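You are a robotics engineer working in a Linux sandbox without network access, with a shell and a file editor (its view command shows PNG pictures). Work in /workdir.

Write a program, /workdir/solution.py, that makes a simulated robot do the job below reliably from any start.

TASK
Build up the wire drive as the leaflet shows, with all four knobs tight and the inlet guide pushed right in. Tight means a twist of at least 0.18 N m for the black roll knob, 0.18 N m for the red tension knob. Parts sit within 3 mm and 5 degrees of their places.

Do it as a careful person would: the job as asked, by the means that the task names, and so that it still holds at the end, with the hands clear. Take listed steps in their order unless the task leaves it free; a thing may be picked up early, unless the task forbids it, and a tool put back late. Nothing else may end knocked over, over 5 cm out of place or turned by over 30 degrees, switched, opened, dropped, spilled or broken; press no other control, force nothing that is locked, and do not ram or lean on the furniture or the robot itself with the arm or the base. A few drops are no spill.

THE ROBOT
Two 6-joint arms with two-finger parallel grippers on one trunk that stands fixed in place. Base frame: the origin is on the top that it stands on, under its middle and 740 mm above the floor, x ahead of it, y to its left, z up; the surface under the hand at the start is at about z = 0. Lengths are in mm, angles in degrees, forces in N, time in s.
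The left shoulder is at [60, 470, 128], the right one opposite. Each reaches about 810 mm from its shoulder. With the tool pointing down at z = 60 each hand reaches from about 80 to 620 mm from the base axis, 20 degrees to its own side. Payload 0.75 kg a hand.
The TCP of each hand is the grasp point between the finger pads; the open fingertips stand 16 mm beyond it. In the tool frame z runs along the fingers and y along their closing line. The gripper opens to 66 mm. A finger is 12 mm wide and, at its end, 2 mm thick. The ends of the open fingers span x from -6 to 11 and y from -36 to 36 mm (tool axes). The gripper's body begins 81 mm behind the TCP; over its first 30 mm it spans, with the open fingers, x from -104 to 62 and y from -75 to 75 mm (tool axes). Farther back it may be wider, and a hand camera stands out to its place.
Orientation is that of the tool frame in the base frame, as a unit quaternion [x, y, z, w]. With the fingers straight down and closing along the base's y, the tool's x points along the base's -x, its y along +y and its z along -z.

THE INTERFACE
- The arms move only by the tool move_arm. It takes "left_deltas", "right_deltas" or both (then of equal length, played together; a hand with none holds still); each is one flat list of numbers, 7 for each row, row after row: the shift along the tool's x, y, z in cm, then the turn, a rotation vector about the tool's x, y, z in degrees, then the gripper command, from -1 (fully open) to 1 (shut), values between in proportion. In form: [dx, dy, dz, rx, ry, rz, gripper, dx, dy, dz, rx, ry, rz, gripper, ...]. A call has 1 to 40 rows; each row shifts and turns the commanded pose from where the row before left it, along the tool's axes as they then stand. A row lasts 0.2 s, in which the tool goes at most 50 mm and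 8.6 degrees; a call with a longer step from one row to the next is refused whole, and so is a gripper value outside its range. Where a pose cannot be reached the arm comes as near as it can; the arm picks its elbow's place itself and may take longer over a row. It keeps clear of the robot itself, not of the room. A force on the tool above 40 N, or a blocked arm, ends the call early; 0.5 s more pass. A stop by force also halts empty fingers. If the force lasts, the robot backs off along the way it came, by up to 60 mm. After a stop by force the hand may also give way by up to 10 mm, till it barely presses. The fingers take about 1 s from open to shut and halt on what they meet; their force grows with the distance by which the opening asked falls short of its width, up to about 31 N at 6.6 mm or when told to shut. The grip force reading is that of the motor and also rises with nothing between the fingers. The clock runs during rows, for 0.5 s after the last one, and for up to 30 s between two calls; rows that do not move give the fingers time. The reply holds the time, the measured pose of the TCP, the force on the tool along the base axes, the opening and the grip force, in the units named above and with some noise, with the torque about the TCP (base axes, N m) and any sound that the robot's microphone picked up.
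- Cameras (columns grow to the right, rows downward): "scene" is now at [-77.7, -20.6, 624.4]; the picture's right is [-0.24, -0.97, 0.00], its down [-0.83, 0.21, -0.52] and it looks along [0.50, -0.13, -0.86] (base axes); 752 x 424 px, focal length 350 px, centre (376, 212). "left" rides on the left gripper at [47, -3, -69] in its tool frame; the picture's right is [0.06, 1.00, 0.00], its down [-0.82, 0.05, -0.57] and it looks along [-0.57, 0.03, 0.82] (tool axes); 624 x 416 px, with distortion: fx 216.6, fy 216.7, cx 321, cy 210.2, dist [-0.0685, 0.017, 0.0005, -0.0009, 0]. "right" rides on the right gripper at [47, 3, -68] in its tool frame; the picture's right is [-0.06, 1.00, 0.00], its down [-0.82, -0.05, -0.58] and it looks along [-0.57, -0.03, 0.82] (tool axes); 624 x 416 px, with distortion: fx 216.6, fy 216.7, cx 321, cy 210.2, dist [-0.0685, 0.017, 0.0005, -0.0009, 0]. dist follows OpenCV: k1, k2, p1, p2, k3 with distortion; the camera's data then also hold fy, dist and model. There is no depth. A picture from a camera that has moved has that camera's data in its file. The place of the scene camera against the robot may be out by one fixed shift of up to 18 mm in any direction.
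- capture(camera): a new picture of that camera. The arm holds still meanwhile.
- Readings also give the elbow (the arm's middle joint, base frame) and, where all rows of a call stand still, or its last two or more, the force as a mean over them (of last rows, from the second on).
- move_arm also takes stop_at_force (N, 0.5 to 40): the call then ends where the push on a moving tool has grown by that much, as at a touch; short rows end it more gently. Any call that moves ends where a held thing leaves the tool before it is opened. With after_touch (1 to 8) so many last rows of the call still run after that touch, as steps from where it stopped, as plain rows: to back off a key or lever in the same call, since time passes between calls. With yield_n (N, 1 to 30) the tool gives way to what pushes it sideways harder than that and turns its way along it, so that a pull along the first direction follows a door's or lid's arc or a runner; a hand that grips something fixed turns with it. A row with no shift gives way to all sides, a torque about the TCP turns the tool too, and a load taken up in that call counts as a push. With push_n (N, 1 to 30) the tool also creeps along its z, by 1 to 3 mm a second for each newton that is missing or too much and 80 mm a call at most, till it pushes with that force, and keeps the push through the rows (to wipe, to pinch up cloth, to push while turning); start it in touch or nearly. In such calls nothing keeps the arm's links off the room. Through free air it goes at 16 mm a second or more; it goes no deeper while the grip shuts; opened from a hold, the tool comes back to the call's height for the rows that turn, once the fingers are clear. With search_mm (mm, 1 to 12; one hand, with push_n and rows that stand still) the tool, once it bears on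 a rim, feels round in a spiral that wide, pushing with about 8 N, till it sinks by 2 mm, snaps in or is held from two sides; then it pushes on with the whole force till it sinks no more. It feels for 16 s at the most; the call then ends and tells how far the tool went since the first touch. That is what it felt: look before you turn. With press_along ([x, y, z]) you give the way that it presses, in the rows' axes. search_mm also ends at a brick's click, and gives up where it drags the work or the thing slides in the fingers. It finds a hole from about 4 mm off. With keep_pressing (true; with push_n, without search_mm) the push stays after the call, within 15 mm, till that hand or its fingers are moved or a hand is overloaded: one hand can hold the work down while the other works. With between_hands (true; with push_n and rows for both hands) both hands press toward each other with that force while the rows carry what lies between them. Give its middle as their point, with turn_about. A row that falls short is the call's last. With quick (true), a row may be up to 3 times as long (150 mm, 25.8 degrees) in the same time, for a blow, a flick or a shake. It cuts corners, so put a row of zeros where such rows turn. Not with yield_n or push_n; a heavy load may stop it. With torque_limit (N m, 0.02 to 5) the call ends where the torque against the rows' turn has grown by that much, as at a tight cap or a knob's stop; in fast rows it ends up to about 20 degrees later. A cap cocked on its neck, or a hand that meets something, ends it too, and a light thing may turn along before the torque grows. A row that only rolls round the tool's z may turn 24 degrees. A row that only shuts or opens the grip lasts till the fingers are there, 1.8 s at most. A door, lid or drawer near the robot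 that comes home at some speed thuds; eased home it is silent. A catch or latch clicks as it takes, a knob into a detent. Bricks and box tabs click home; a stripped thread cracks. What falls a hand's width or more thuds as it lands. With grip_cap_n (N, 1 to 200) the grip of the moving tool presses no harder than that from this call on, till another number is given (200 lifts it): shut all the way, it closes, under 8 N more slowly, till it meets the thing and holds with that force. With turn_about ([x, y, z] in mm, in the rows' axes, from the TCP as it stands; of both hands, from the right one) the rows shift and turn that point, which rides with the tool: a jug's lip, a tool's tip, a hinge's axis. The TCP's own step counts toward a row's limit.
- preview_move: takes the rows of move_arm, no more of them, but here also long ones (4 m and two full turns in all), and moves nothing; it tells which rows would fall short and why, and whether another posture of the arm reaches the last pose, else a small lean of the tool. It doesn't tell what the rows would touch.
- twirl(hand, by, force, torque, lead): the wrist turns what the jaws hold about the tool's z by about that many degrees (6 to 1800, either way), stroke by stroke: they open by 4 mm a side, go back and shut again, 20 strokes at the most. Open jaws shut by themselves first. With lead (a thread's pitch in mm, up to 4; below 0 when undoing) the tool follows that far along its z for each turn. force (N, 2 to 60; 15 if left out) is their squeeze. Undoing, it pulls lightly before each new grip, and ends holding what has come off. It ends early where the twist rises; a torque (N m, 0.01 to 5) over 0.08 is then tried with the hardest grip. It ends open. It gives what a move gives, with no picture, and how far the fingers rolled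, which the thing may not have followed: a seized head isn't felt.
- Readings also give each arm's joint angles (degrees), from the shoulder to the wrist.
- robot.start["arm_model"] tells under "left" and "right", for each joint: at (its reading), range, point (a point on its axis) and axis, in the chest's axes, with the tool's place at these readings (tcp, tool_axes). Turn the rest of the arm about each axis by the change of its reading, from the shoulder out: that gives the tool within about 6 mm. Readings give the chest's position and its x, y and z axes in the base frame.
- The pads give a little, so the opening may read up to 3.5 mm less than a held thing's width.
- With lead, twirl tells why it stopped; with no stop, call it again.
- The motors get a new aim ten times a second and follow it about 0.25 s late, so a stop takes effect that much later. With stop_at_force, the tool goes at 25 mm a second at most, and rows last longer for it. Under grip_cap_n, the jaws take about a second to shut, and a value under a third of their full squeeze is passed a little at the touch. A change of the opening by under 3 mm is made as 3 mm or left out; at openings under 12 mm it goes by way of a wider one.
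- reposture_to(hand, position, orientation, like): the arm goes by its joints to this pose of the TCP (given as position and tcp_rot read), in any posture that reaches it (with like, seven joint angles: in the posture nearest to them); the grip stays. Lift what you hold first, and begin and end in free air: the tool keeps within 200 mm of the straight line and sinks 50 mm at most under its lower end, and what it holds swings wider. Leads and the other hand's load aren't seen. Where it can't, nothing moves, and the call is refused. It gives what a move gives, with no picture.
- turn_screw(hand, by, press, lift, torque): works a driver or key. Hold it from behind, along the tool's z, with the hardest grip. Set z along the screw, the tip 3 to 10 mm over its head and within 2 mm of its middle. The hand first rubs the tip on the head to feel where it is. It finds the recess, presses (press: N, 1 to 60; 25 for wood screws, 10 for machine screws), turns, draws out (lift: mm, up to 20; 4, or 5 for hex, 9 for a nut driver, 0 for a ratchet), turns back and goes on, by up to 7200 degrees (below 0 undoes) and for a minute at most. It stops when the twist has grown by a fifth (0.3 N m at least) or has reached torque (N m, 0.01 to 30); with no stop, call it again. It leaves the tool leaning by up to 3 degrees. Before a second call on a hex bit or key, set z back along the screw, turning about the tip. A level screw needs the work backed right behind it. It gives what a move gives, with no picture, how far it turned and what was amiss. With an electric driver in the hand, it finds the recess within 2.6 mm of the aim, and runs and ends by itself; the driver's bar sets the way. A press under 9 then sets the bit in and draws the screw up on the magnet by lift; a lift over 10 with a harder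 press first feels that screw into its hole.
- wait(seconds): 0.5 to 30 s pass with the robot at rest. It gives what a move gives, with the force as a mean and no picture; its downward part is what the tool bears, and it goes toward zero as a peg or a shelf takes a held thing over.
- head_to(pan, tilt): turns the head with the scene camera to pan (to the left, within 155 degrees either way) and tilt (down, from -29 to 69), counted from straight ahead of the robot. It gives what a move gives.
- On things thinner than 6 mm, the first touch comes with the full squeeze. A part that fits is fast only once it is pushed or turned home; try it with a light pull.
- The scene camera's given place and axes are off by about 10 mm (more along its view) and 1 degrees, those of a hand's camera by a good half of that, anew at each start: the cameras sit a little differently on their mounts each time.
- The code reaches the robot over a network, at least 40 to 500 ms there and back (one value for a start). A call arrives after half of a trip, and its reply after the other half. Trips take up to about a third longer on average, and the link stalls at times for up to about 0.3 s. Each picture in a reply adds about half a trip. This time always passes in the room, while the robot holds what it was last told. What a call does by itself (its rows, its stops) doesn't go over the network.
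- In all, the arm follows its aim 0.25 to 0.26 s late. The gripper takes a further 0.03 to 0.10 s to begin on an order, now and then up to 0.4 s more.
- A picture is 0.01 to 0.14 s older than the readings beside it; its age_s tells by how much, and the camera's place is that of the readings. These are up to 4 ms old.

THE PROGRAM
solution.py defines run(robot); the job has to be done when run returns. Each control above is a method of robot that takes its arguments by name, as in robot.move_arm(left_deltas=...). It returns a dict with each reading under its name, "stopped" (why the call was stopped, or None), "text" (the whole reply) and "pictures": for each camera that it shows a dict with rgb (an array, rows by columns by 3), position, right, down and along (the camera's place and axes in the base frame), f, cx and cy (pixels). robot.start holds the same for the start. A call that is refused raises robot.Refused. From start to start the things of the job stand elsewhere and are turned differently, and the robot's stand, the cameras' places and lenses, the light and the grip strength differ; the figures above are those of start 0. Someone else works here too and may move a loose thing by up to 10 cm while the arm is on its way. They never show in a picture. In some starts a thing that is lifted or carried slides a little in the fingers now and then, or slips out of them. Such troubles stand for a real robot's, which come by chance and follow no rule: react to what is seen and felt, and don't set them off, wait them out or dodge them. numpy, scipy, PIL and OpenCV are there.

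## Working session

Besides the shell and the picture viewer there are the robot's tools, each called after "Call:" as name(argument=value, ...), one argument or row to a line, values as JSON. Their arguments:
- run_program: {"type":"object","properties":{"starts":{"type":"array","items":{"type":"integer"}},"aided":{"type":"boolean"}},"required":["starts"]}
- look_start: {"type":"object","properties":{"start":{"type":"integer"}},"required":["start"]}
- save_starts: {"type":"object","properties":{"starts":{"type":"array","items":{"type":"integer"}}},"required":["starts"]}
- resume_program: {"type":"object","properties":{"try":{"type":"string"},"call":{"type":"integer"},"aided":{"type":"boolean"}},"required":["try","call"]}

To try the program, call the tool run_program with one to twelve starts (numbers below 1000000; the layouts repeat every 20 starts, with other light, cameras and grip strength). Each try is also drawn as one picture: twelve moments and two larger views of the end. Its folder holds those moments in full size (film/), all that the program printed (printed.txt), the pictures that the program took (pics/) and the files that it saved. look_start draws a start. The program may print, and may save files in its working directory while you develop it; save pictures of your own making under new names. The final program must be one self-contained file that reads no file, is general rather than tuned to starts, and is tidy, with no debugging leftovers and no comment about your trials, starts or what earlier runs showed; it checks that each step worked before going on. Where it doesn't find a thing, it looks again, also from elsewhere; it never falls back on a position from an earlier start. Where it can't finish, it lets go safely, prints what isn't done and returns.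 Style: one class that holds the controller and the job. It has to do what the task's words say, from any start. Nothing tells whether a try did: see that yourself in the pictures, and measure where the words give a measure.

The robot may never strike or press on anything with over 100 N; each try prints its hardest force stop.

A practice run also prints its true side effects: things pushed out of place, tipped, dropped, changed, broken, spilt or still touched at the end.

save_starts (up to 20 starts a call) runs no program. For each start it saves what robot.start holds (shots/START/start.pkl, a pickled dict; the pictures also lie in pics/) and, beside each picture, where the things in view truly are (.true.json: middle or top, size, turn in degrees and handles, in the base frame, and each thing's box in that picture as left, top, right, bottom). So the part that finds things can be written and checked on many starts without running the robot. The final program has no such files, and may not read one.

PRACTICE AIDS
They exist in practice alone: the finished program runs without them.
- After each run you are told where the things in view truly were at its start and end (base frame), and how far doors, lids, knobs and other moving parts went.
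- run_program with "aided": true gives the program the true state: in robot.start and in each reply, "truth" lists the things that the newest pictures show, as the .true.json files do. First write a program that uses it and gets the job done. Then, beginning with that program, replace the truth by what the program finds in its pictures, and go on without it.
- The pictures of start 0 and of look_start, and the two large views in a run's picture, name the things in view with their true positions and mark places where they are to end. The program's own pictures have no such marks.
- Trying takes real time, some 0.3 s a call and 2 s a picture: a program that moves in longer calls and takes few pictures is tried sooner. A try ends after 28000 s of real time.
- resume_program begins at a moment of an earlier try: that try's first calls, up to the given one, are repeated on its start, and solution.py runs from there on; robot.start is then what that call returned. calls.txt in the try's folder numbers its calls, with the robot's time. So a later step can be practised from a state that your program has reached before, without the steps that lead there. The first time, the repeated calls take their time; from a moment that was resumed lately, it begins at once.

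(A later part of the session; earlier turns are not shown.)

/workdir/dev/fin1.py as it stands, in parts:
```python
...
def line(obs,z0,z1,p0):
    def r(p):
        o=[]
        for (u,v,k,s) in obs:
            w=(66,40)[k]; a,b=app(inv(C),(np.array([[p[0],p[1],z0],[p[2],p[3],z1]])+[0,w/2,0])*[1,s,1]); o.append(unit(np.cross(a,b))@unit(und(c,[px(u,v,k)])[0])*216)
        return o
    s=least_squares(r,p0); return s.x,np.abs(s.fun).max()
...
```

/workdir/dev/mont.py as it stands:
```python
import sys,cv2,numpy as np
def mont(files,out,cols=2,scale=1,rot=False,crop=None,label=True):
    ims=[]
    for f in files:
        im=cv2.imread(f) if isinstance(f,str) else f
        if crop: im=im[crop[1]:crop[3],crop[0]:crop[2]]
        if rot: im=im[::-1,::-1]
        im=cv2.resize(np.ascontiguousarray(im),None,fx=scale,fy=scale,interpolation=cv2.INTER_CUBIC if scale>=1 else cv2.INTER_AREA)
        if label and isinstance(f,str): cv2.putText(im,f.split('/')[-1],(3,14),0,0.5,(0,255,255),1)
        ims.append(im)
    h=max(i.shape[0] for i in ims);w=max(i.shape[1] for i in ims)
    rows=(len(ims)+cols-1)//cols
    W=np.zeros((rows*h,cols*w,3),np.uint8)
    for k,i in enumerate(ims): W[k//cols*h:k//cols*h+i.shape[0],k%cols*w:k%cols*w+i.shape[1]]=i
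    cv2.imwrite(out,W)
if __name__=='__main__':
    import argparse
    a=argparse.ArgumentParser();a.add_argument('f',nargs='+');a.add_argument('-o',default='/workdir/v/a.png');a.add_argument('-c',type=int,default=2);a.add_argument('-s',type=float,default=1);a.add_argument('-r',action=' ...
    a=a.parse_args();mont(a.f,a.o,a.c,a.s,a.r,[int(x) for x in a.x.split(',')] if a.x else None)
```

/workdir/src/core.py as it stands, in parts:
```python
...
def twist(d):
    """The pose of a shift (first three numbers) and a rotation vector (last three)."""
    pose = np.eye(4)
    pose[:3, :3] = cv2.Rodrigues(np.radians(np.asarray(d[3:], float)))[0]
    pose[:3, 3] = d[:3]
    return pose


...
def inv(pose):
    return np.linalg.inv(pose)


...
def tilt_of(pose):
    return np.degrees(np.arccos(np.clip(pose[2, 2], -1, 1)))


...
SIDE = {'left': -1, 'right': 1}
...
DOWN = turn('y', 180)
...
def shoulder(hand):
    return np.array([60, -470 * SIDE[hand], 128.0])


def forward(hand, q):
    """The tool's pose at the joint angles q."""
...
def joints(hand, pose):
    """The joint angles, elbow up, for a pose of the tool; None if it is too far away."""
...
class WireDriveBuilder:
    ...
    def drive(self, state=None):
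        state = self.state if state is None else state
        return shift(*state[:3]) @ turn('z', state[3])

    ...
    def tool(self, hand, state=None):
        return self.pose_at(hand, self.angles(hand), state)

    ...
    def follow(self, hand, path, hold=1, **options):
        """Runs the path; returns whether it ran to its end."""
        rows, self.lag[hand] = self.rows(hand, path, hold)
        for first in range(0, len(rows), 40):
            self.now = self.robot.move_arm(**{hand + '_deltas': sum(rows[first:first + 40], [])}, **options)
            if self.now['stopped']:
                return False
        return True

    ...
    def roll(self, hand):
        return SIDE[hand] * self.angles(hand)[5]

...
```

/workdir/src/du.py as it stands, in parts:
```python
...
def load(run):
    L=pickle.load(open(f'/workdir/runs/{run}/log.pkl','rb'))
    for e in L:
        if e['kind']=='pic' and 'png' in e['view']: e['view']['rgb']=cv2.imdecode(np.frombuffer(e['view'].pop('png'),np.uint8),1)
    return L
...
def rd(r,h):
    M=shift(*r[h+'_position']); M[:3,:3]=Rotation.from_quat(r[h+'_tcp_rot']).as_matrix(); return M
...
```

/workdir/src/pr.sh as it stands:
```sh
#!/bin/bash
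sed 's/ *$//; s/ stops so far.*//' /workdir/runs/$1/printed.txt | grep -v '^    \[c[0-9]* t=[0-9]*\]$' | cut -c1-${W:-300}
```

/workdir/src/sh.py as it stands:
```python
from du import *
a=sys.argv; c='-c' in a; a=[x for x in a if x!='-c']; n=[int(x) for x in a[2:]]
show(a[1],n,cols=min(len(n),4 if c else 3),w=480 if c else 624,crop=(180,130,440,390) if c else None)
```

```bash
cd /workdir; src/pr.sh 015_start13 | tail -42 | grep -v "^  File\|~~\|^    [a-z]"; echo; src/pr.sh 015_start1 | grep -A22 "STEP black"; src/pr.sh 015_start3 | grep -A40 "STEP red" | cut -c1-200; cd src; python sh.py 015_start1 54 55 56 57 58 61
```

```text
  #80 at grasp [ 1.18 -0.33  0.04 -0.04  0.29  0.09]
  #81 held pressure arm share 0.90 [-1.91 -0.09 -0.78 -0.07  0.2   0.82] w 23.7
  #82 held pressure arm share 0.85 [-0.06  0.06 -0.15 -0.04  0.26  0.08] w 23.7
  #83 held pressure arm share 0.92 [-0.17  0.08  0.28 -0.16 -0.22  0.05] w 23.7
  #83 lined [-0.89  0.08 34.67  0.25  0.13  0.  ] 0.9
  #83 lined [ 1.3   0.46 32.57  0.24 -0.35  0.  ] 1.4
  #83 lined [ 0.74 -0.32 31.83 -0.   -0.1  -0.32] 0.8
    [c519 t=844] row 2 (right hand): SANK the right: [0.2, -1.0, -5.2]
  #84 held pressure arm share 0.48 [ 1.28  0.3  -1.2  -0.1  -0.47  0.41] w 23.7
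  #84 pressed [ 0.5  -2.56 27.    0.39 -0.09  0.05] [-1.1, -3.2, -2.3]
  #85 held pressure arm share 0.69 [ 0.14 -0.07 -0.2   0.12 -4.78 -0.67] w 23.7
  #85 worked 5 [ 0.28 -1.17 29.15  5.33 -0.09  0.74] [-0.1, -1.1, 4.7]
  #86 held pressure arm share 0.92 [-0.41 -0.08  1.35 -0.06 -2.   -0.19] w 23.7
  #86 worked 10 [ 0.23 -0.17 28.7   7.32  0.02  0.94] [-1.8, -3.6, 12.2]
  #86 eased [ 0.13 -0.27 28.59  7.32  0.02  0.94] [0.7, 2.4, 3.8]
  #87 SEATED (1.49, 0.79)
  #87 == STEP pressure arm [ 44. -40.  50.] t=856
  #87 plan right cost 2.1 fit tilt 12 [ 345.53 -200.85   22.89] [340.18 -64.2   72.  ]
  #88 loose pressure arm score 0.72 share 0.87 [ 368.86 -209.32    0.48] 72
  #88 at grasp [-0.77 -0.93 -0.77  0.26 -0.29  0.15]
  #89 held pressure arm share 0.29 [-0.9   0.1   0.48 -0.15  0.28 -1.26] w 23.7
Traceback (most recent call last):
RuntimeError: still held 23.7

END

  #53 == STEP black knob [-20.5  40.   75. ] t=509
  #53 plan right cost 1.6 fit tilt 0 [232.5 -99.5  25.5] [317.28  36.94  99.55]
  #54 loose black knob score 0.79 share 0.53 [235.54 -94.3   -0.11] 0
  #54 at grasp [ 0.22 -0.27  1.19  0.01  0.24 -0.03]
  #55 held black knob share 0.56 [ 0.1  -0.06  0.73  0.05 -0.48  0.01] w 28.7
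    [c279 t=544] row 9 (right hand): the force on the tool passed its limit at 40 N (the readings are from after the stop)
  #56 held black knob share 0.24 [-0.17 -0.03 -0.04  0.03 -0.24  0.01] w 0.0
  #57 held black knob share 0.10 [ 0.06  0.01  0.02 -0.02  0.03 -0.  ] w 0.0
  #57 lined [ 0.96 -1.31 18.08 -0.06 -0.96  0.16] 1.6
  #57 lined [-1.   -0.04 18.14  0.06 -0.46  0.16] 1.0
  #57 lined [-0.86 -0.43 17.99  0.02 -0.13 -0.16] 0.9
    [c291 t=578] right hand out of reach, approached as far as the arm can: row 2 (row 2: the arm is stretched; short by 0.0 mm and 0.0 degrees) the right: [-0.4, 0.3, 0.1]
  #58 held black knob share 0.25 [-0.1  -0.01  0.08 -0.01 -0.43  0.  ] w 0.0
  #58 pressed [ 1.83 -0.29 18.39  0.27  0.18 -0.43] [1.5, -0.3, 11.6]
    [c293 t=580] right hand out of reach, approached as far as the arm can: row 2 (row 2: the arm is stretched; short by 0.0 mm and 0.0 degrees)
  #59 held black knob share 0.25 [ 0.49 -0.05  0.24  0.07 -0.21  0.01] w 0.0
   #59 drive right 0.55 innov [ 0.  0.  0.  0. -0. -0.] W [337.55  -3.06  -0.95  -0.72]
  #60 held black knob share 0.34 [ 0.36 -0.14  0.21  0.17  0.16  0.03] w 0.0
  #60 lined [-0.36 -0.38 17.38 -0.21 -0.46  0.  ] 0.5
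    [c300 t=607] right hand out of reach, approached as far as the arm can: row 2 (row 2: the arm is stretched; short by 0.0 mm and 0.0 degrees) the right: [0.2, 0.1, 0.0]
  #61 held black knob share 0.31 [ 0.41  0.15  0.22 -0.14  0.46 -0.02] w 0.0
  #61 pressed [ 0.5  -0.25 18.12  0.79 -0.11  1.25] [-2.5, -0.3, 14.0]
    [c302 t=609] right hand out of reach, approached as far as the arm can: row 2 (row 2: the arm is stretched; short by 0.0 mm and 0.0 degrees)
  #87 == STEP red knob [44. 63. 72.] t=920
  #87 plan right cost 0.9 fit tilt 0 [ 207.  -242.    27.5] [342.11  10.46  99.57]
  #88 loose red knob score 0.79 share 0.60 [ 204.1  -237.25   -0.02] 0
  #88 at grasp [ 0.21 -0.25 -0.4   0.2   0.09  0.09]
  #89 held red knob share 0.82 [-1.12  0.06  0.88 -0.08  0.94 -0.  ] w 25.9
    [c533 t=952] row 13 (right hand): the held thing left the tool
  #90 held red knob share 0.15 [ 0.03  0.04  0.08 -0.06 -0.01 -0.  ] w 0.0
  #91 held red knob share 0.25 [ 0.02  0.16  0.17 -0.23 -0.04 -0.02] w 0.0
  #91 lined [ 2.52 -0.18 22.81 -1.39 -0.37  0.3 ] 2.5
  #91 lined [ 2.68 -0.19 22.72 -1.14 -0.37  0.32] 2.7
    [c543 t=964] row 2 (right hand): the force on the tool passed its limit at 52 N (the readings are from after the stop)
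  #91 lined [ 2.46 -0.29 22.87 -0.79 -0.58  0.44] 2.5
  #91 lined [ 2.58 -0.37 22.75 -1.29 -0.58  0.15] 2.6
    [c549 t=971] row 3 (right hand): the force on the tool passed its limit at 41 N (the readings are from after the stop)
  #91 lined [ 2.44 -0.48 22.84 -1.19 -0.53  0.31] 2.5
  #91 lined [ 2.6  -0.33 22.79 -0.73 -0.68  0.08] 2.6
    [c555 t=979] row 3 (right hand): the force on the tool passed its limit at 41 N (the readings are from after the stop)
  #91 lined [ 2.4  -0.61 22.85 -1.29 -0.58  0.05] 2.5
  #91 lined [ 2.51 -0.51 22.77 -1.23 -0.68 -0.36] 2.6
    [c560 t=1002] the right: [0.0, 1.4, -0.2]
  #92 held red knob share 0.24 [ 0.04 -0.08  0.08  0.11  0.03  0.01] w 0.0
  #92 pressed [ 2.98 -0.86 22.54  0.13  0.58 -0.97] [7.9, 15.4, 13.6]
  #93 held red knob share 0.25 [ 0.29 -0.03  0.08  0.04  0.24  0.  ] w 0.0
  #94 held red knob share 0.64 [-0.2   0.05 -0.21 -0.05 -0.   -0.  ] w 0.0
    [c568 t=1011] row 3 (right hand): the force on the tool passed its limit at 43 N (the readings are from after the stop)
  #94 lined [ 2.83 -0.52 22.96 -1.   -0.42  0.24] 2.9
  #94 lined [ 1.93 -0.46 22.69 -1.15 -0.63 -0.15] 2.0
    [c574 t=1019] row 4 (right hand): the force on the tool passed its limit at 44 N (the readings are from after the stop)
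  #94 lined [ 1.52 -0.04 24.27 -0.49 -0.43  0.18] 1.5
  #94 lined [ 0.5  -1.66 22.61 -1.36 -0.22 -0.04] 1.7
    [c580 t=1026] row 4 (right hand): the force on the tool passed its limit at 40 N (the readings are from after the stop)
  #94 lined [ 0.52 -1.83 22.76 -1.36 -0.48 -0.05] 1.9
  #94 lined [ 1.18 -0.85 22.74 -1.07 -0.32  0.49] 1.5
    [c586 t=1034] row 4 (right hand): the force on the tool passed its limit at 41 N (the readings are from after the stop)
  #94 lined [ 1.14 -1.04 22.76 -1.11 -0.48  0.12] 1.6
  #94 lined [ 0.5  -0.26 22.83 -0.84 -0.22 -0.12] 0.6
    [c590 t=1055] the right: [-4.9, -1.8, 0.0]
  #95 held red knob share 0.31 [ 0.22 -0.01  0.29  0.01 -0.09  0.  ] w 0.0
  #95 pressed [ 1.67  5.37 22.57  0.22  0.2  -1.11] [-5.1, -10.3, 5.4]
  #96 held red knob share 0.22 [-0.43 -0.   -0.04  0.   -0.41  0.  ] w 0.0
  #97 held red knob share 0.47 [ 0.04  0.07  0.21 -0.09 -0.03 -0.01] w 0.0
```

View /workdir/v/a.png

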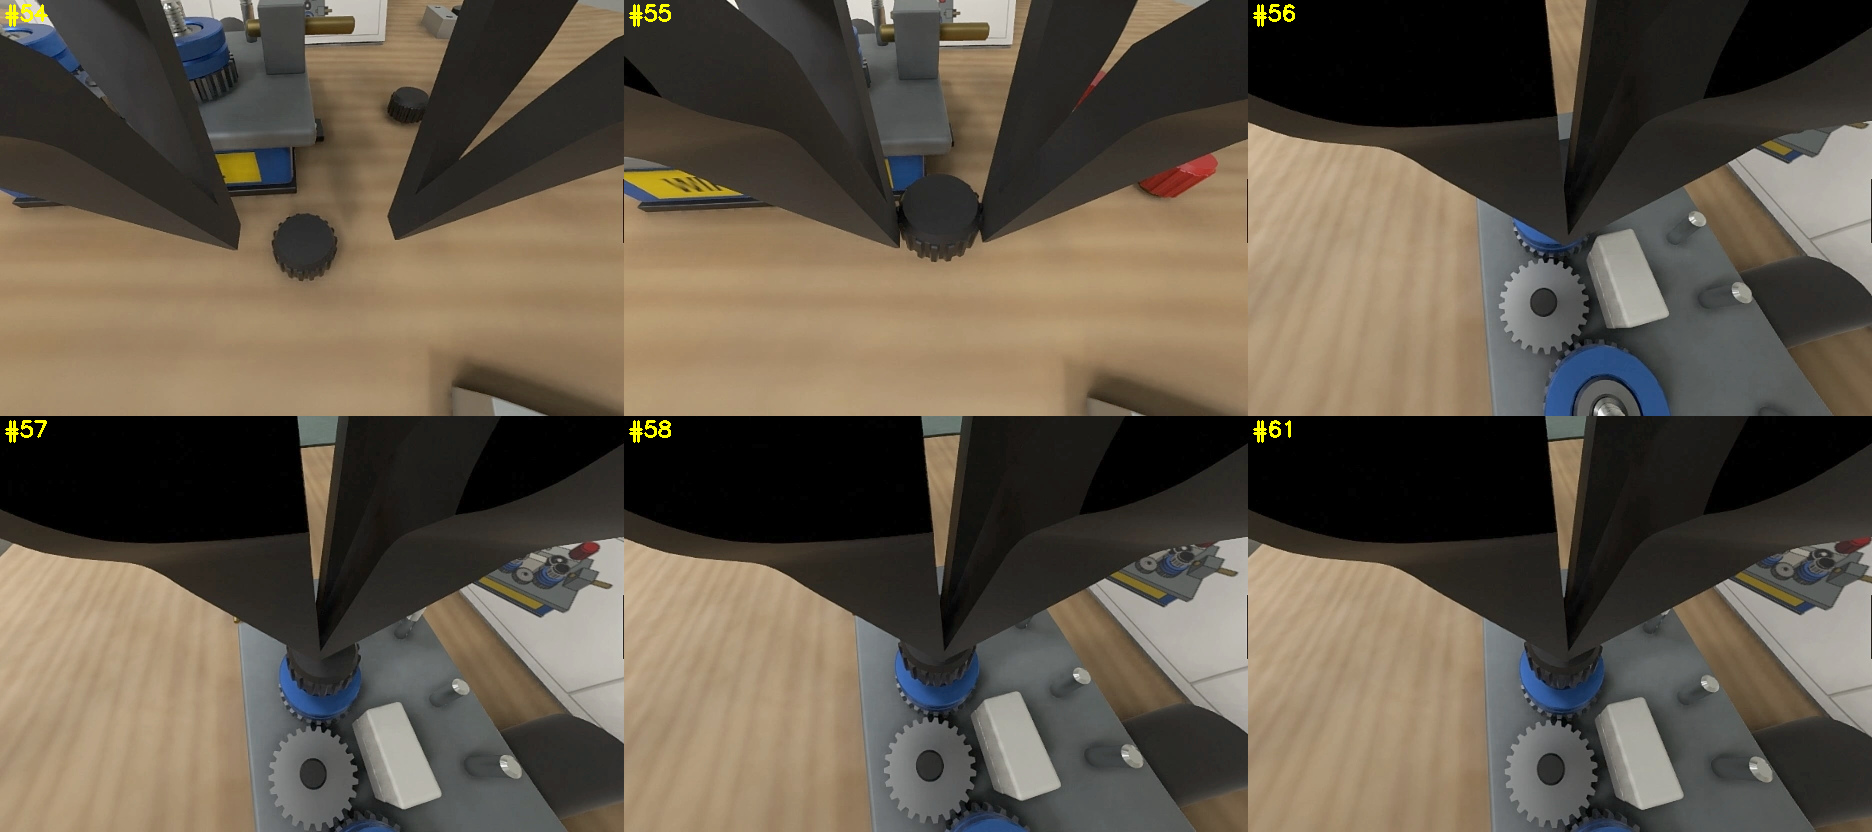

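```bash
cd /workdir/src; cat >> du.py <<'E'
def trace(run,a,b,hand):
    L=load(run); st=None
    for e in L:
        if e['kind']=='pic':
            st=e['state']
            if a<=locals().get('n',0)<=b: print('   pic',e['no'])
        if 'n' in e: n=e['n']
        if 'n' in e and a<=n<=b and 'r' in e:
            class R: start=e['r']
            B=WireDriveBuilder(R); B.state=st; T=inv(B.drive())@B.tool(hand); k=e['args']; d=np.reshape(k.get(hand+'_deltas',[0]*7),(-1,7))
            print(n,'rows',len(d),'sum',d[:,:6].sum(0)*[10,10,10,1,1,1],{x:y for x,y in k.items() if 'deltas' not in x and x!='press_along'},'->',T[:3,3],'tilt %.1f roll %.0f'%(tilt_of(T@DOWN),B.roll(hand)),'w',e['r'][hand+'_width'],'F',e['r'][hand+'_wrist_force'],(e['r']['stopped'] or '')[11:70])
E
cat > t.py <<'E'
from du import *
trace('015_start1',274,283,'right'); print(); trace('015_start3',528,536,'right'); print(); trace('015_start0',712,727,'right'); print(); trace('015_start3',494,503,'right')
E
python t.py
```

```text
274 rows 3 sum [0. 0. 0. 0. 0. 0.] {'grip_cap_n': 200} -> [-101.8   -92.13   25.76] tilt 0.4 roll 65 w 28.7 F [2.6, 4.8, 0.1] 
275 rows 8 sum [ -5.54   2.96 -31.95   0.35  -0.43   0.58] {} -> [-98.9  -91.89  55.81] tilt 0.4 roll 65 w 28.7 F [0.2, -0.4, -3.9] 
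   pic 55
278 rows 26 sum [-77.79 130.44 -39.11   1.2    0.71   0.33] {} -> [-22.73  40.28 108.45] tilt 0.4 roll 64 w 28.7 F [2.3, 6.3, 2.2] 
279 rows 19 sum [   0.      0.      0.      0.      0.   -214.06] {} -> [-20.07  22.57 109.8 ] tilt 4.6 roll -18 w 0.0 F [3.2, 4.6, 8.5] row 9 (right hand): the force on the tool passed its limit 
   pic 56
281 rows 9 sum [-17.     5.37 -12.55   0.39  -4.03   0.18] {} -> [-23.5   41.62 124.75] tilt 0.5 roll -16 w 0.0 F [-3.1, -6.5, -0.9] 
   pic 57
283 rows 4 sum [ 2.42 -7.07 -4.34  0.83 -0.66 -0.11] {} -> [-21.48  41.63 119.21] tilt 0.2 roll -17 w 0.0 F [4.6, 11.8, 4.3] 

528 rows 3 sum [0. 0. 0. 0. 0. 0.] {'grip_cap_n': 200} -> [ -92.72 -185.59   28.1 ] tilt 0.2 roll 58 w 25.9 F [-2.7, -3.8, -0.2] 
529 rows 8 sum [ -0.97   0.89 -32.57  -1.12  -0.41   0.05] {} -> [ -93.37 -184.76   56.14] tilt 0.3 roll 58 w 25.9 F [-0.4, 0.9, -3.0] 
   pic 89
532 rows 40 sum [-139.89  240.97  -51.18    1.72   -0.15    1.92] {} -> [ 45.02  61.71 111.9 ] tilt 0.4 roll 60 w 25.9 F [-1.5, -2.6, 2.7] 
533 rows 19 sum [   0.      0.      0.      0.      0.   -210.19] {} -> [ 58.4   48.19 107.43] tilt 2.3 roll -69 w 0.0 F [0.4, 1.0, 0.0] row 13 (right hand): the held thing left the tool; the comm
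   pic 90
535 rows 6 sum [-19.69   3.08 -28.29   3.47  -3.6    0.33] {} -> [ 45.17  62.44 124.9 ] tilt 1.3 roll -67 w 0.0 F [4.5, 8.7, -0.1] 
   pic 91

712 rows 2 sum [-0.41  0.54  4.24 -0.25 -0.35 -0.48] {} -> [ 45.42 -62.78 111.67] tilt 2.5 roll -151 w 25.2 F [1.0, 0.6, 3.1] 
713 rows 2 sum [0. 0. 0. 0. 0. 0.] {'push_n': 8, 'search_mm': 3} -> [ 46.01 -62.6  107.76] tilt 1.9 roll -150 w 25.2 F [2.3, 4.0, 11.8] 
   pic 105
715 rows 17 sum [  0.     0.     0.     0.     0.   315.69] {'push_n': 3} -> [ 45.21 -61.59 106.34] tilt 2.0 roll 164 w 25.2 F [0.2, 2.1, 4.2] 
716 rows 5 sum [0. 0. 0. 0. 0. 0.] {'push_n': 1, 'yield_n': 1} -> [ 45.21 -61.69 106.34] tilt 1.9 roll 164 w 25.2 F [1.1, 2.8, 1.7] 
717 rows 2 sum [0. 0. 0. 0. 0. 0.] {} -> [ 44.52 -63.8  105.59] tilt 2.3 roll 165 w 35.3 F [-1.6, -0.5, 0.6] 
718 rows 16 sum [   0.      0.      0.      0.      0.   -329.95] {} -> [ 44.09 -66.2  103.51] tilt 2.8 roll -166 w 35.3 F [-0.7, -0.3, 0.2] 
719 rows 4 sum [  1.49  -3.11 -11.74  -0.04   4.11   0.31] {} -> [ 45.25 -63.6  107.58] tilt 0.3 roll -164 w 35.3 F [5.0, 5.9, -0.5] 
720 rows 2 sum [-2.3  -2.12 12.3   0.09 -1.71 -0.31] {} -> [ 43.53 -62.31 105.97] tilt 0.4 roll -165 w 35.3 F [0.4, 1.4, 2.7] 
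721 rows 2 sum [-1.61  2.6   0.76 -0.93 -0.46  0.37] {} -> [ 43.56 -65.42 104.04] tilt 0.7 roll -164 w 35.3 F [0.1, -0.9, 0.6] 
722 rows 2 sum [  7.33  -3.27 -15.05   1.72   2.78  -0.48] {} -> [ 44.36 -60.7  107.86] tilt 0.4 roll -164 w 35.3 F [0.4, -0.6, -1.3] 
   pic 106
724 rows 2 sum [0. 0. 0. 0. 0. 0.] {'grip_cap_n': 10} -> [ 48.33 -60.57 109.1 ] tilt 1.1 roll -165 w 25.5 F [1.9, 1.5, -0.1] 
725 rows 16 sum [  0.     0.     0.     0.     0.   330.11] {'torque_limit': 0.12} -> [ 61.01 -74.29 109.53] tilt 1.2 roll -42 w 0.0 F [1.9, 1.9, 1.8] row 6 (right hand): the held thing left the tool; the comma
726 rows 2 sum [0. 0. 0. 0. 0. 0.] {} -> [ 68.66 -82.65 110.16] tilt 1.4 roll -42 w 34.6 F [1.5, -3.5, -0.4] 
727 rows 7 sum [   0.      0.      0.      0.      0.   -123.03] {} -> [ 68.68 -73.04 111.93] tilt 2.5 roll -164 w 35.3 F [7.5, 5.5, -5.5] 

494 rows 3 sum [-0.12 -1.16 -9.82 -1.9  -0.49  2.98] {} -> [116.25 -98.91  44.34] tilt 15.0 roll 65 w 36.8 F [7.4, 5.4, -1.5] 
495 rows 2 sum [ 2.75 -0.54  0.96 -0.05 -0.04 -0.63] {} -> [114.54 -98.58  44.24] tilt 15.0 roll 65 w 36.8 F [7.4, 5.9, -2.0] 
496 rows 5 sum [-7.84 -2.68 30.19  1.23  0.58  0.57] {} -> [115.33 -98.36  33.27] tilt 15.0 roll 64 w 35.8 F [1.8, -0.1, 14.6] 
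497 rows 3 sum [-1.96 -1.   11.69  0.91 -0.31  0.38] {} -> [116.81 -96.25  32.9 ] tilt 14.7 roll 64 w 35.5 F [-2.5, -4.5, 24.9] 
498 rows 3 sum [-2.86 -5.6  10.61  1.92  0.62  0.52] {} -> [116.57 -96.62  33.07] tilt 14.7 roll 64 w 36.5 F [-6.5, -5.4, 27.1] 
499 rows 3 sum [-2.85 -1.5  11.21  0.71  0.17 -0.08] {} -> [117.31 -96.06  33.09] tilt 14.7 roll 63 w 36.2 F [-1.4, -1.0, 5.1] row 3 (right hand): the force on the tool passed its limit 
500 rows 3 sum [-1.74 -4.04 11.27  1.45  0.42  1.29] {} -> [117.12 -95.95  33.21] tilt 14.8 roll 64 w 36.5 F [-1.0, -1.2, 8.3] 
501 rows 3 sum [0. 0. 0. 0. 0. 0.] {'grip_cap_n': 200} -> [117.32 -95.76  31.18] tilt 14.6 roll 65 w 23.7 F [0.0, -0.8, 7.3] 
502 rows 7 sum [  6.19  -0.02 -34.37  -0.26  -0.24  -0.8 ] {} -> [ 112.28 -100.08   41.6 ] tilt 15.5 roll 65 w 23.7 F [0.2, 0.1, -4.8] 
   pic 83
```

```bash
cd /workdir/src; cat > t.py <<'E'
from du import *
def jac(h,q):
    T=forward(h,q); J=[]
    for d in np.eye(6)*1e-3:
        U=forward(h,q+d); J.append(np.r_[(U-T)[:3,3]/1000, Rotation.from_matrix(U[:3,:3]@T[:3,:3].T).as_rotvec()]/np.radians(1e-3))
    return np.array(J)
rowsall=[]
for run in ('015_start0','015_start1','015_start3','015_start13'):
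    L=load(run); cmd={'left':None,'right':None}; prevq={}
    st=pickle.load(open('/workdir/shots/%s/start.pkl'%run.split('start')[1],'rb'))
    for h in SIDE: cmd[h]=rd(st,h); prevq[h]=joints(h,cmd[h])
    for e in L:
        if e['kind']!='move_arm': continue
        k=e['args']; h='left' if 'left_deltas' in k else 'right'; d=np.reshape(k[h+'_deltas'],(-1,7)); r=e['r']; M=rd(r,h); q=joints(h,M)
        if r['stopped']: cmd[h]=M; prevq[h]=q; continue
        if 'push_n' in k or 'yield_n' in k: cmd[h]=None
        if cmd[h] is None or q is None: prevq[h]=q; continue
        for x in d: cmd[h]=cmd[h]@twist(x[:6]*[10,10,10,1,1,1])
        qc=joints(h,cmd[h])
        if qc is None: continue
        tau=jac(h,q)@np.r_[r[h+'_wrist_force'],r[h+'_moment']]
        rowsall.append(dict(run=run,n=e['n'],h=h,q=q,d=qc-q,tau=tau,mv=q-prevq[h],still=int((abs(d[:,:6]).sum(1)==0)[::-1].cumprod().sum()),reach=np.hypot(*(M[:2,3]-shoulder(h)[:2])))); prevq[h]=q
pickle.dump(rowsall,open('/tmp/fr.pkl','wb'))
import matplotlib; matplotlib.use('Agg'); import matplotlib.pyplot as plt
f,ax=plt.subplots(4,6,figsize=(19,11))
for i,run in enumerate(sorted({r['run'] for r in rowsall})):
    R=[r for r in rowsall if r['run']==run]
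    for j in range(6):
        for h,c in (('left','r'),('right','b')):
            ax[i,j].plot([r['tau'][j] for r in R if r['h']==h],[r['d'][j] for r in R if r['h']==h],c+'.',ms=3)
        ax[i,j].set_title(run+' j%d'%j); ax[i,j].set_ylim(-2.5,2.5); ax[i,j].grid()
plt.tight_layout(); plt.savefig('/workdir/v/a.png',dpi=90); print(len(rowsall))
E
python t.py
```

```text
Traceback (most recent call last):
  File "/workdir/src/t.py", line 24, in <module>
    import matplotlib; matplotlib.use('Agg'); import matplotlib.pyplot as plt
    ^^^^^^^^^^^^^^^^^
ModuleNotFoundError: No module named 'matplotlib'
```

```bash
cd /workdir/src; cat >> du.py <<'E'
def scatter(series,xl,yl,title='',size=(310,250)):
    im=np.full((size[1],size[0],3),255,np.uint8); f=lambda x,y:(int((x-xl[0])/(xl[1]-xl[0])*size[0]),int((yl[1]-y)/(yl[1]-yl[0])*size[1]))
    cv2.line(im,f(xl[0],0),f(xl[1],0),(190,)*3); cv2.line(im,f(0,yl[0]),f(0,yl[1]),(190,)*3)
    for (X,Y),c in zip(series,[(0,0,255),(255,0,0),(0,150,0),(0,0,0),(200,0,200)]):
        for x,y in zip(X,Y): cv2.circle(im,f(np.clip(x,-1e4,1e4),np.clip(y,-1e4,1e4)),1,c,-1)
    cv2.putText(im,'%s x%.2g..%.2g y%.2g..%.2g'%(title,*xl,*yl),(3,12),0,.4,(0,0,0)); cv2.rectangle(im,(0,0),(size[0]-1,size[1]-1),(0,0,0)); return im
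def grid(ims,cols): cv2.imwrite('/workdir/v/a.png',np.vstack([np.hstack(ims[i:i+cols]) for i in range(0,len(ims),cols)]))
def jac(h,q):
    T=forward(h,q); J=[]
    for d in np.eye(6)*1e-3:
        U=forward(h,q+d); J.append(np.r_[(U-T)[:3,3]/1000, Rotation.from_matrix(U[:3,:3]@T[:3,:3].T).as_rotvec()]/np.radians(1e-3))
    return np.array(J)
E
cat > t2.py <<'E'
from du import *
A=pickle.load(open('/tmp/fr.pkl','rb')); ims=[]; print(len(A))
for run in sorted({r['run'] for r in A}):
    R=[r for r in A if r['run']==run]
    for j in range(6):
        s=[4,6,4,.8,.8,.4][j]
        ims.append(scatter([([r['tau'][j] for r in R if r['h']==h],[r['d'][j] for r in R if r['h']==h]) for h in SIDE],(-s,s),(-2.5,2.5),run[4:]+' j%d'%j))
grid(ims,6)
E
python t2.py
```

```text
749
```

View /workdir/v/a.png

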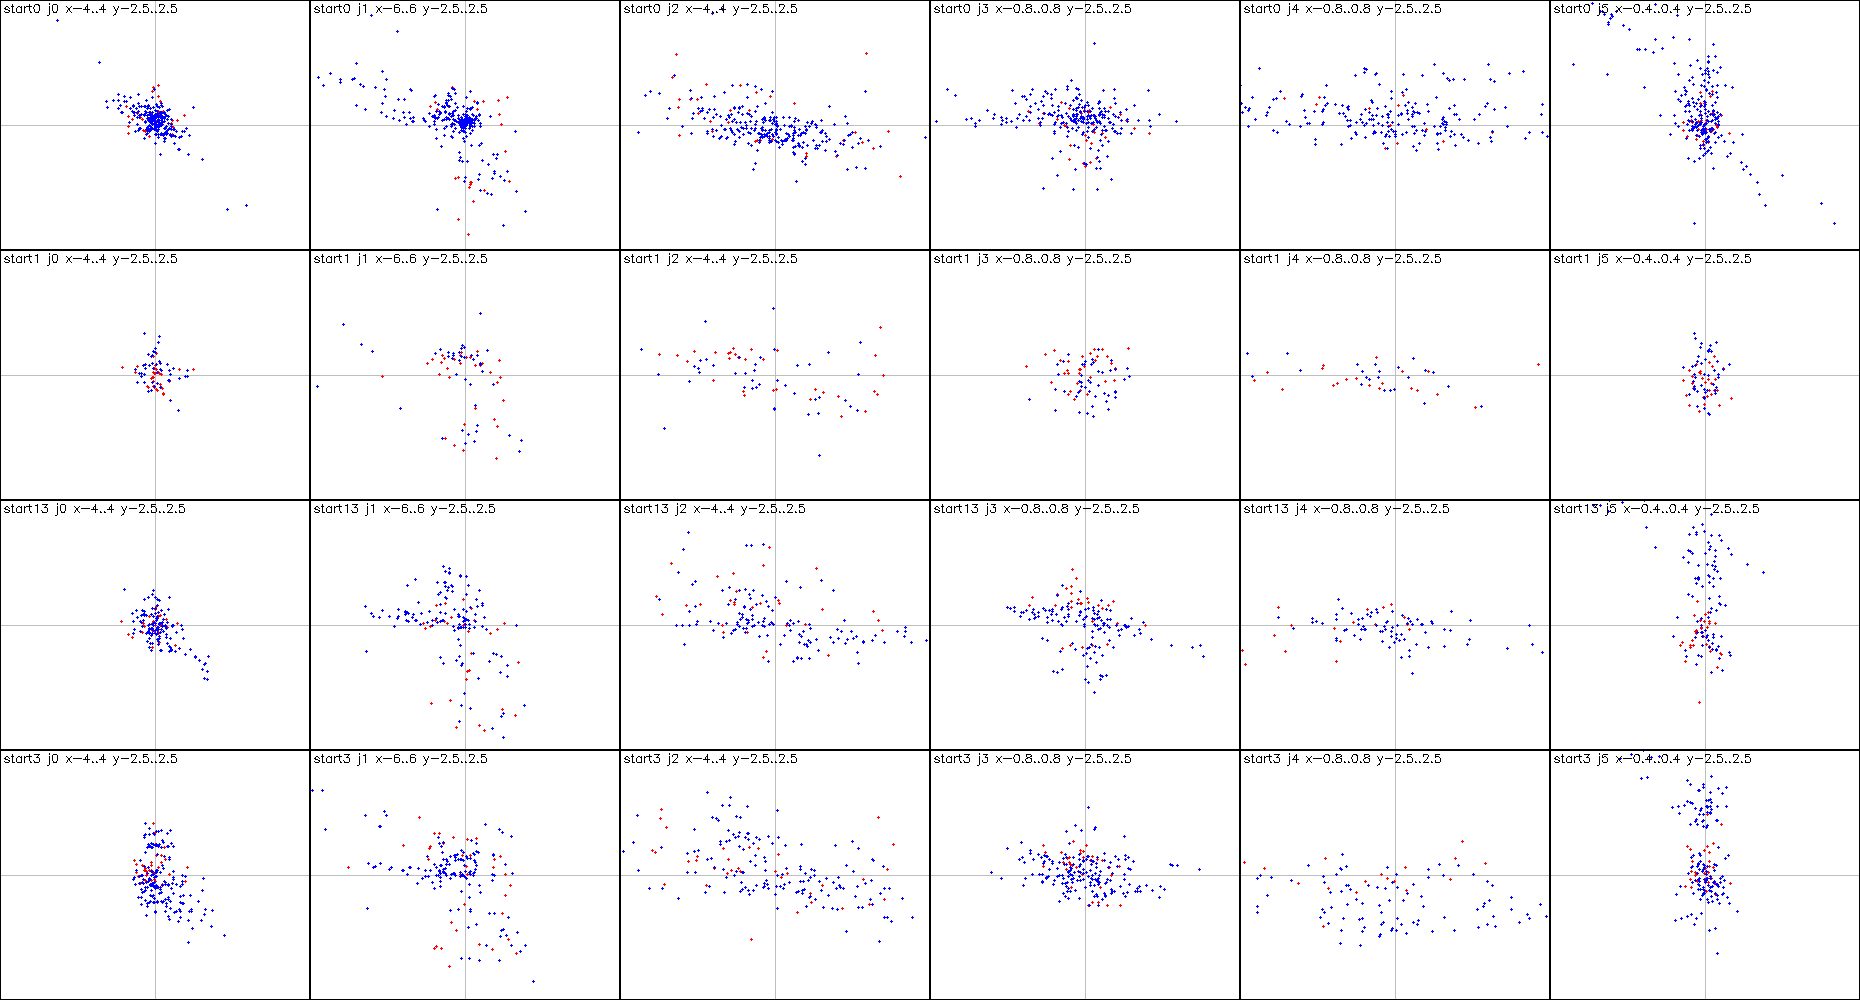

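```bash
cd /workdir/src; cat > t2.py <<'E'
from du import *
A=pickle.load(open('/tmp/fr.pkl','rb')); L={e['n']:e for e in load('015_start0') if 'n' in e}
for r in A:
    if r['run']=='015_start0' and (r['n']<92 and r['h']=='right' or 378<r['n']<392): e=L[r['n']]; print(r['n'],'d',r['d'],'mv',np.clip(r['mv'],-9,9).round(1),'F',e['r']['right_wrist_force'],'st',r['still'],int(r['reach']))
print([k for k in L[91]['r']]); print(L[91]['r']['text'][:1500])
E
python t2.py
```

```text
2 d [-0.38 -0.28  0.16  0.12 -0.16 -0.23] mv [-8.3 -9.   9.  -0.1 -7.7 -8.4] F [3.3, 1.9, 2.9] st 1 214
26 d [-0.07  0.12 -0.1  -0.13 -0.03  0.06] mv [-0.3 -0.4  0.3  0.3 -0.1 -0.3] F [0.1, 0.0, -0.2] st 3 212
28 d [ 0.03  0.16 -0.15 -0.13 -0.02  0.27] mv [-0.1 -0.   0.   0.  -0.  -0.2] F [0.4, -0.1, -0.2] st 3 212
31 d [ 0.22  0.18 -0.21  0.56  0.12  0.11] mv [ 9.   9.  -9.   5.1  5.1  9. ] F [-2.3, -4.9, -4.0] st 2 422
34 d [-0.09 -0.7   0.14  0.27 -0.19 -0.56] mv [ 3.4 -9.   9.  -7.6 -9.  -9. ] F [2.8, 5.0, 1.7] st 2 384
37 d [-0.26 -0.74  0.29  0.44 -0.08 -0.67] mv [-9.  -6.8  9.   9.  -9.  -9. ] F [4.3, 4.0, 1.3] st 2 368
40 d [ 0.23  0.54 -0.52 -0.06  0.1   0.  ] mv [ 9.  9. -9. -9.  9.  9.] F [-3.3, -4.8, -1.0] st 2 419
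43 d [-0.19  0.17 -0.33  0.37 -0.05 -0.39] mv [-8.1  1.  -1.3  9.  -0.7 -9. ] F [-2.8, -3.6, -0.5] st 2 430
46 d [ 0.06  0.21 -0.48  0.28  0.21 -0.21] mv [ 9.   0.5 -2.8 -9.  -0.9 -9. ] F [-2.4, -3.4, -0.7] st 2 443
49 d [ 0.17 -1.13  0.27  0.12 -0.35  0.27] mv [ 9.  -5.9  9.  -8.3 -6.8  9. ] F [2.5, 6.4, 0.7] st 0 419
50 d [ 0.   -1.05  0.24  0.15 -0.1  -0.14] mv [ 6.1 -2.   4.6 -5.3 -2.3  9. ] F [0.1, 2.5, -0.2] st 2 408
53 d [-0.37  0.44 -0.84  0.72  0.56 -0.1 ] mv [-9.  9. -9.  9.  9.  9.] F [-4.3, -5.7, -2.2] st 2 442
56 d [-0.59 -0.33  0.26  1.62 -0.34 -1.96] mv [-4.7 -9.   9.   4.3 -9.  -9. ] F [2.8, 5.0, 0.8] st 2 317
59 d [ 0.08  0.34 -0.46  0.12  0.17 -0.08] mv [-9.   0.6 -9.  -5.1  9.   9. ] F [0.9, -0.3, -0.6] st 2 218
63 d [ 0.25  0.36 -0.45  0.02  0.2   0.08] mv [-0.2 -0.  -0.   0.1 -0.  -0.2] F [-0.4, 0.7, -2.0] st 1 218
65 d [ 0.02 -0.59  0.68  0.71 -0.41 -0.74] mv [ 9.   9.  -9.   9.   0.2 -9. ] F [-3.0, -9.2, -1.7] st 0 538
66 d [ 0.21 -0.28  0.78  0.73 -0.36 -0.12] mv [ 0.   1.6  3.5  0.1 -5.2 -3. ] F [0.3, -0.1, 2.4] st 2 541
68 d [ 0.19 -0.42  0.34  0.7  -0.03 -0.16] mv [ 0.   0.1  0.4  0.  -0.3  0. ] F [1.8, 2.8, 1.5] st 1 540
69 d [ 0.2  -1.69  0.14  0.53 -0.02  0.14] mv [ 0.2 -1.1  1.  -0.3 -0.9  1. ] F [3.4, 10.9, 0.9] st 1 540
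70 d [ 0.14 -0.09  0.55  0.69 -0.13 -0.26] mv [ 0.1  1.3  1.5  0.5 -2.8 -0.6] F [0.5, 0.9, 2.2] st 1 542
71 d [-0.19 -0.08  0.06  0.45  0.09 -0.16] mv [ 0.   0.1  1.2 -0.4 -0.9 -0.2] F [0.9, 1.9, 1.4] st 1 539
72 d [-0.21 -0.17 -0.11  0.89 -0.08 -0.06] mv [-0.1  0.1 -1.1  0.1  0.9  0.4] F [-1.8, -5.5, 0.2] st 1 541
73 d [-0.18 -0.23 -0.02  0.78 -0.15 -0.13] mv [-0.   0.1 -0.1  0.1  0.1  0.1] F [-1.3, -3.8, 0.4] st 3 541
74 d [-0.19 -2.01  0.13  0.48 -0.28 -0.17] mv [-0.  -1.4 -2.4 -0.2  3.6  0.5] F [0.1, 0.9, -3.2] st 2 540
77 d [ 0.16  0.46  0.21  0.35 -0.47  0.09] mv [-9.  -9.   9.  -2.2 -9.   9. ] F [0.4, 0.4, 2.0] st 2 437
79 d [ 0.14 -0.99  0.1   0.62 -0.07  0.  ] mv [-0.4 -0.6  0.8  0.6 -1.6 -0.2] F [3.5, 4.7, -1.2] st 1 438
81 d [ 0.15  0.49 -0.23  0.67  0.26 -0.47] mv [ 0.3 -0.   0.8  0.4 -0.8  0.3] F [0.2, -1.6, 1.6] st 1 437
82 d [-0.1   0.71 -0.1   0.43 -0.16 -0.66] mv [-0.1  0.1 -0.1  0.3  0.1 -0.4] F [-2.7, -3.1, 5.5] st 1 437
83 d [-0.09 -0.93 -0.51  0.17  0.16 -0.35] mv [-0.1 -0.1 -1.  -0.5  1.1  0.1] F [-0.1, -0.5, -4.1] st 1 439
84 d [-0.05  0.36  0.25  0.48 -0.24 -0.26] mv [-0.   0.2  0.8  0.3 -1.  -0.6] F [0.9, 0.8, 2.3] st 1 438
85 d [ 0.07  0.43  0.56  0.25 -0.49 -0.01] mv [-0.1  0.   0.1  0.2 -0.3  0.4] F [-0.5, -1.3, 8.1] st 1 438
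86 d [ 0.36 -1.03 -0.66 -0.08  0.45 -0.  ] mv [ 0.  -0.5 -0.  -0.4  0.6  0.2] F [-0.1, 0.9, -3.5] st 1 436
87 d [ 0.41  0.2  -0.31  0.4  -0.25 -0.02] mv [ 0.1  0.5 -0.4  0.1 -0.1 -0.5] F [-2.7, -4.1, -1.3] st 1 438
88 d [ 0.37  0.22  0.34  0.53 -0.39  0.03] mv [ 0.1  0.   0.8  0.  -0.7  0.5] F [1.4, 1.1, 1.6] st 1 436
89 d [ 0.2  -1.08 -0.38  0.35  0.02  0.05] mv [-0.1 -0.7 -0.9  0.1  1.3 -0.4] F [2.1, 3.2, -1.0] st 1 437
90 d [ 0.27  0.41 -0.15  0.38  0.21  0.03] mv [ 0.2  0.4  1.  -0.5 -1.5  0.6] F [0.8, -0.6, 2.7] st 1 437
91 d [ 0.11  0.45 -0.87  0.72  0.38 -0.24] mv [-0.2  0.3 -0.2  0.5  0.4 -0.6] F [-3.7, -5.9, -1.0] st 1 437
379 d [ 0.23  0.09 -0.2   0.34  1.21  1.29] mv [-0.2 -0.1  0.2 -0.3 -1.2 -1.3] F [-0.8, -0.5, -0.7] st 2 461
380 d [ 0.27  0.1  -0.11  0.44  1.01  1.07] mv [-0.  -0.  -0.1 -0.1  0.2 -9. ] F [0.8, 0.5, 0.3] st 1 461
381 d [0.25 0.04 0.   0.56 1.03 1.38] mv [ 0.   0.1 -0.1 -0.1 -0.   9. ] F [-1.3, -3.3, -0.6] st 1 461
382 d [ 0.36  0.09 -0.01  0.71  1.07  1.37] mv [-0.1 -0.   0.  -0.1 -0.   0. ] F [-2.2, -3.9, -0.2] st 3 461
383 d [0.43 0.06 0.02 0.56 0.89 1.74] mv [-0.1  0.  -0.   0.1  0.2  3.6] F [0.6, -1.2, 2.9] st 1 461
384 d [ 0.41  0.07 -0.01  0.53  1.05  2.42] mv [ 0.  -0.   0.   0.  -0.2  3.3] F [1.0, 1.6, 3.7] st 1 461
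385 d [ 0.36  0.08 -0.02  0.68  1.01  3.08] mv [ 0.1 -0.   0.  -0.2  0.   3.3] F [0.2, -1.8, 0.3] st 1 461
386 d [0.36 0.04 0.05 0.69 0.88 2.92] mv [ 0.   0.  -0.1 -0.   0.1  4.2] F [-2.9, -2.4, -0.2] st 1 461
387 d [0.38 0.03 0.07 0.62 0.92 3.55] mv [-0.   0.  -0.   0.1 -0.   3.4] F [0.3, -1.9, -0.4] st 1 461
388 d [ 0.38  0.11 -0.07  0.6   1.13  4.28] mv [ 0.  -0.1  0.1  0.  -0.2  3.3] F [0.5, -0.2, 0.6] st 1 461
389 d [ 0.39  0.1  -0.05  0.59  1.02  4.41] mv [-0.   0.  -0.   0.   0.1  3.9] F [1.0, -2.9, -0.3] st 1 461
390 d [ 0.39  0.09 -0.03  0.58  0.92  4.53] mv [ 0.   0.  -0.   0.   0.1  3.9] F [-0.9, -3.0, -0.5] st 1 461
391 d [ 0.34  0.07 -0.08  0.63  0.98  4.3 ] mv [ 0.   0.   0.  -0.  -0.1  4.2] F [0.8, -0.8, 4.6] st 1 461
['stopped', 'text', 'time_s', 'left_position', 'left_tcp_rot', 'left_wrist_force', 'left_moment', 'left_width', 'left_grasp_force', 'left_joint angles', 'left_elbow', 'right_position', 'right_tcp_rot', 'right_wrist_force', 'right_moment', 'right_width', 'right_grasp_force', 'right_joint angles', 'right_elbow', "right joints allow a turn about the tool's z of", 'chest position', 'chest axes', 'head pan, tilt']
time_s: 162.6
left_position: [256.0, 367.2, 242.0]
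left_tcp_rot: [0.002, 1.0, 0.004, 0.016]
left_wrist_force: [-0.4, 0.4, -0.2]
left_moment: [-0.01, 0.03, 0.02]
left_width: 66.1
left_grasp_force: 0.1
left_joint angles: [28.8, -26.9, 0.0, 113.3, -1.2, 92.3, 28.5]
left_elbow: [-13.0, 510.0, 421.8]
right_position: [288.6, -97.4, 102.7]
right_tcp_rot: [0.701, -0.701, -0.09, -0.094]
right_wrist_force: [-3.7, -5.9, -1.0]
right_moment: [0.02, -0.17, -0.03]
right_width: 15.0
right_grasp_force: 31.0
right_joint angles: [54.6, 11.2, 0.0, 101.4, 10.2, 55.5, -40.4]
right_elbow: [127.0, -375.0, 410.9]
right joints allow a turn about the tool's z of: [210.0, -130.0]
chest position: [0.1, -0.1, 128.1]
chest axes: [[1.0, 0.0, 0.0], [0.0, 1.0, 0.0], [0.0, 0.0, 1.0]]
head pan, tilt: [0.0, 60.0]
```

```bash
cd /workdir/src; cat > t2.py <<'E'
from du import *
A=pickle.load(open('/tmp/fr.pkl','rb')); ims=[]
LL={run:{e['n']:e for e in load(run) if 'n' in e} for run in {r['run'] for r in A}}
# free segments only: before the first push call of that hand
ok=[]
for r in A:
    L=LL[r['run']]; first=min([n for n,e in L.items() if 'push_n' in e['args'] and r['h']+'_deltas' in e['args']]+[1e9])
    if r['n']<first: ok.append(r)
print(len(ok))
for j in range(6):
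    ims.append(scatter([([np.clip(r['mv'][j],-2.8,2.8)+np.random.randn()*.02 for r in ok if r['h']==h],[r['d'][j] for r in ok if r['h']==h]) for h in SIDE],(-3,3),(-2.5,1.5),'d vs mv j%d'%j))
for j in range(6):
    ims.append(scatter([([r['reach'] for r in ok if s*r['mv'][j]>.25],[r['d'][j] for r in ok if s*r['mv'][j]>.25]) for s in (1,-1)],(150,650),(-2.5,1.5),'d vs reach j%d'%j))
P=[(a,b) for a,b in zip(ok,ok[1:]) if a['h']==b['h'] and a['run']==b['run']]
for j in range(6):
    S=[(b['mv'][j],b['d'][j]-a['d'][j]) for a,b in P if abs(a['mv'][j])>.15 and (b['mv'][j]+b['d'][j]-a['d'][j])*a['mv'][j]>0 and abs(b['mv']).max()<5 ]
    ims.append(scatter([np.transpose(S)],(-3,3),(-1,1),'same dir: dd vs mv j%d'%j))
for j in range(6):
    S=[(b['mv'][j],b['d'][j]-a['d'][j]) for a,b in P if abs(a['mv'][j])>.15 and (b['mv'][j]+b['d'][j]-a['d'][j])*a['mv'][j]<0 and abs(b['mv']).max()<5 ]
    ims.append(scatter([np.transpose(S)],(-3,3),(-2.5,2.5),'reverse: dd vs mv j%d'%j))
grid(ims,6)
E
python t2.py
```

```text
272
```

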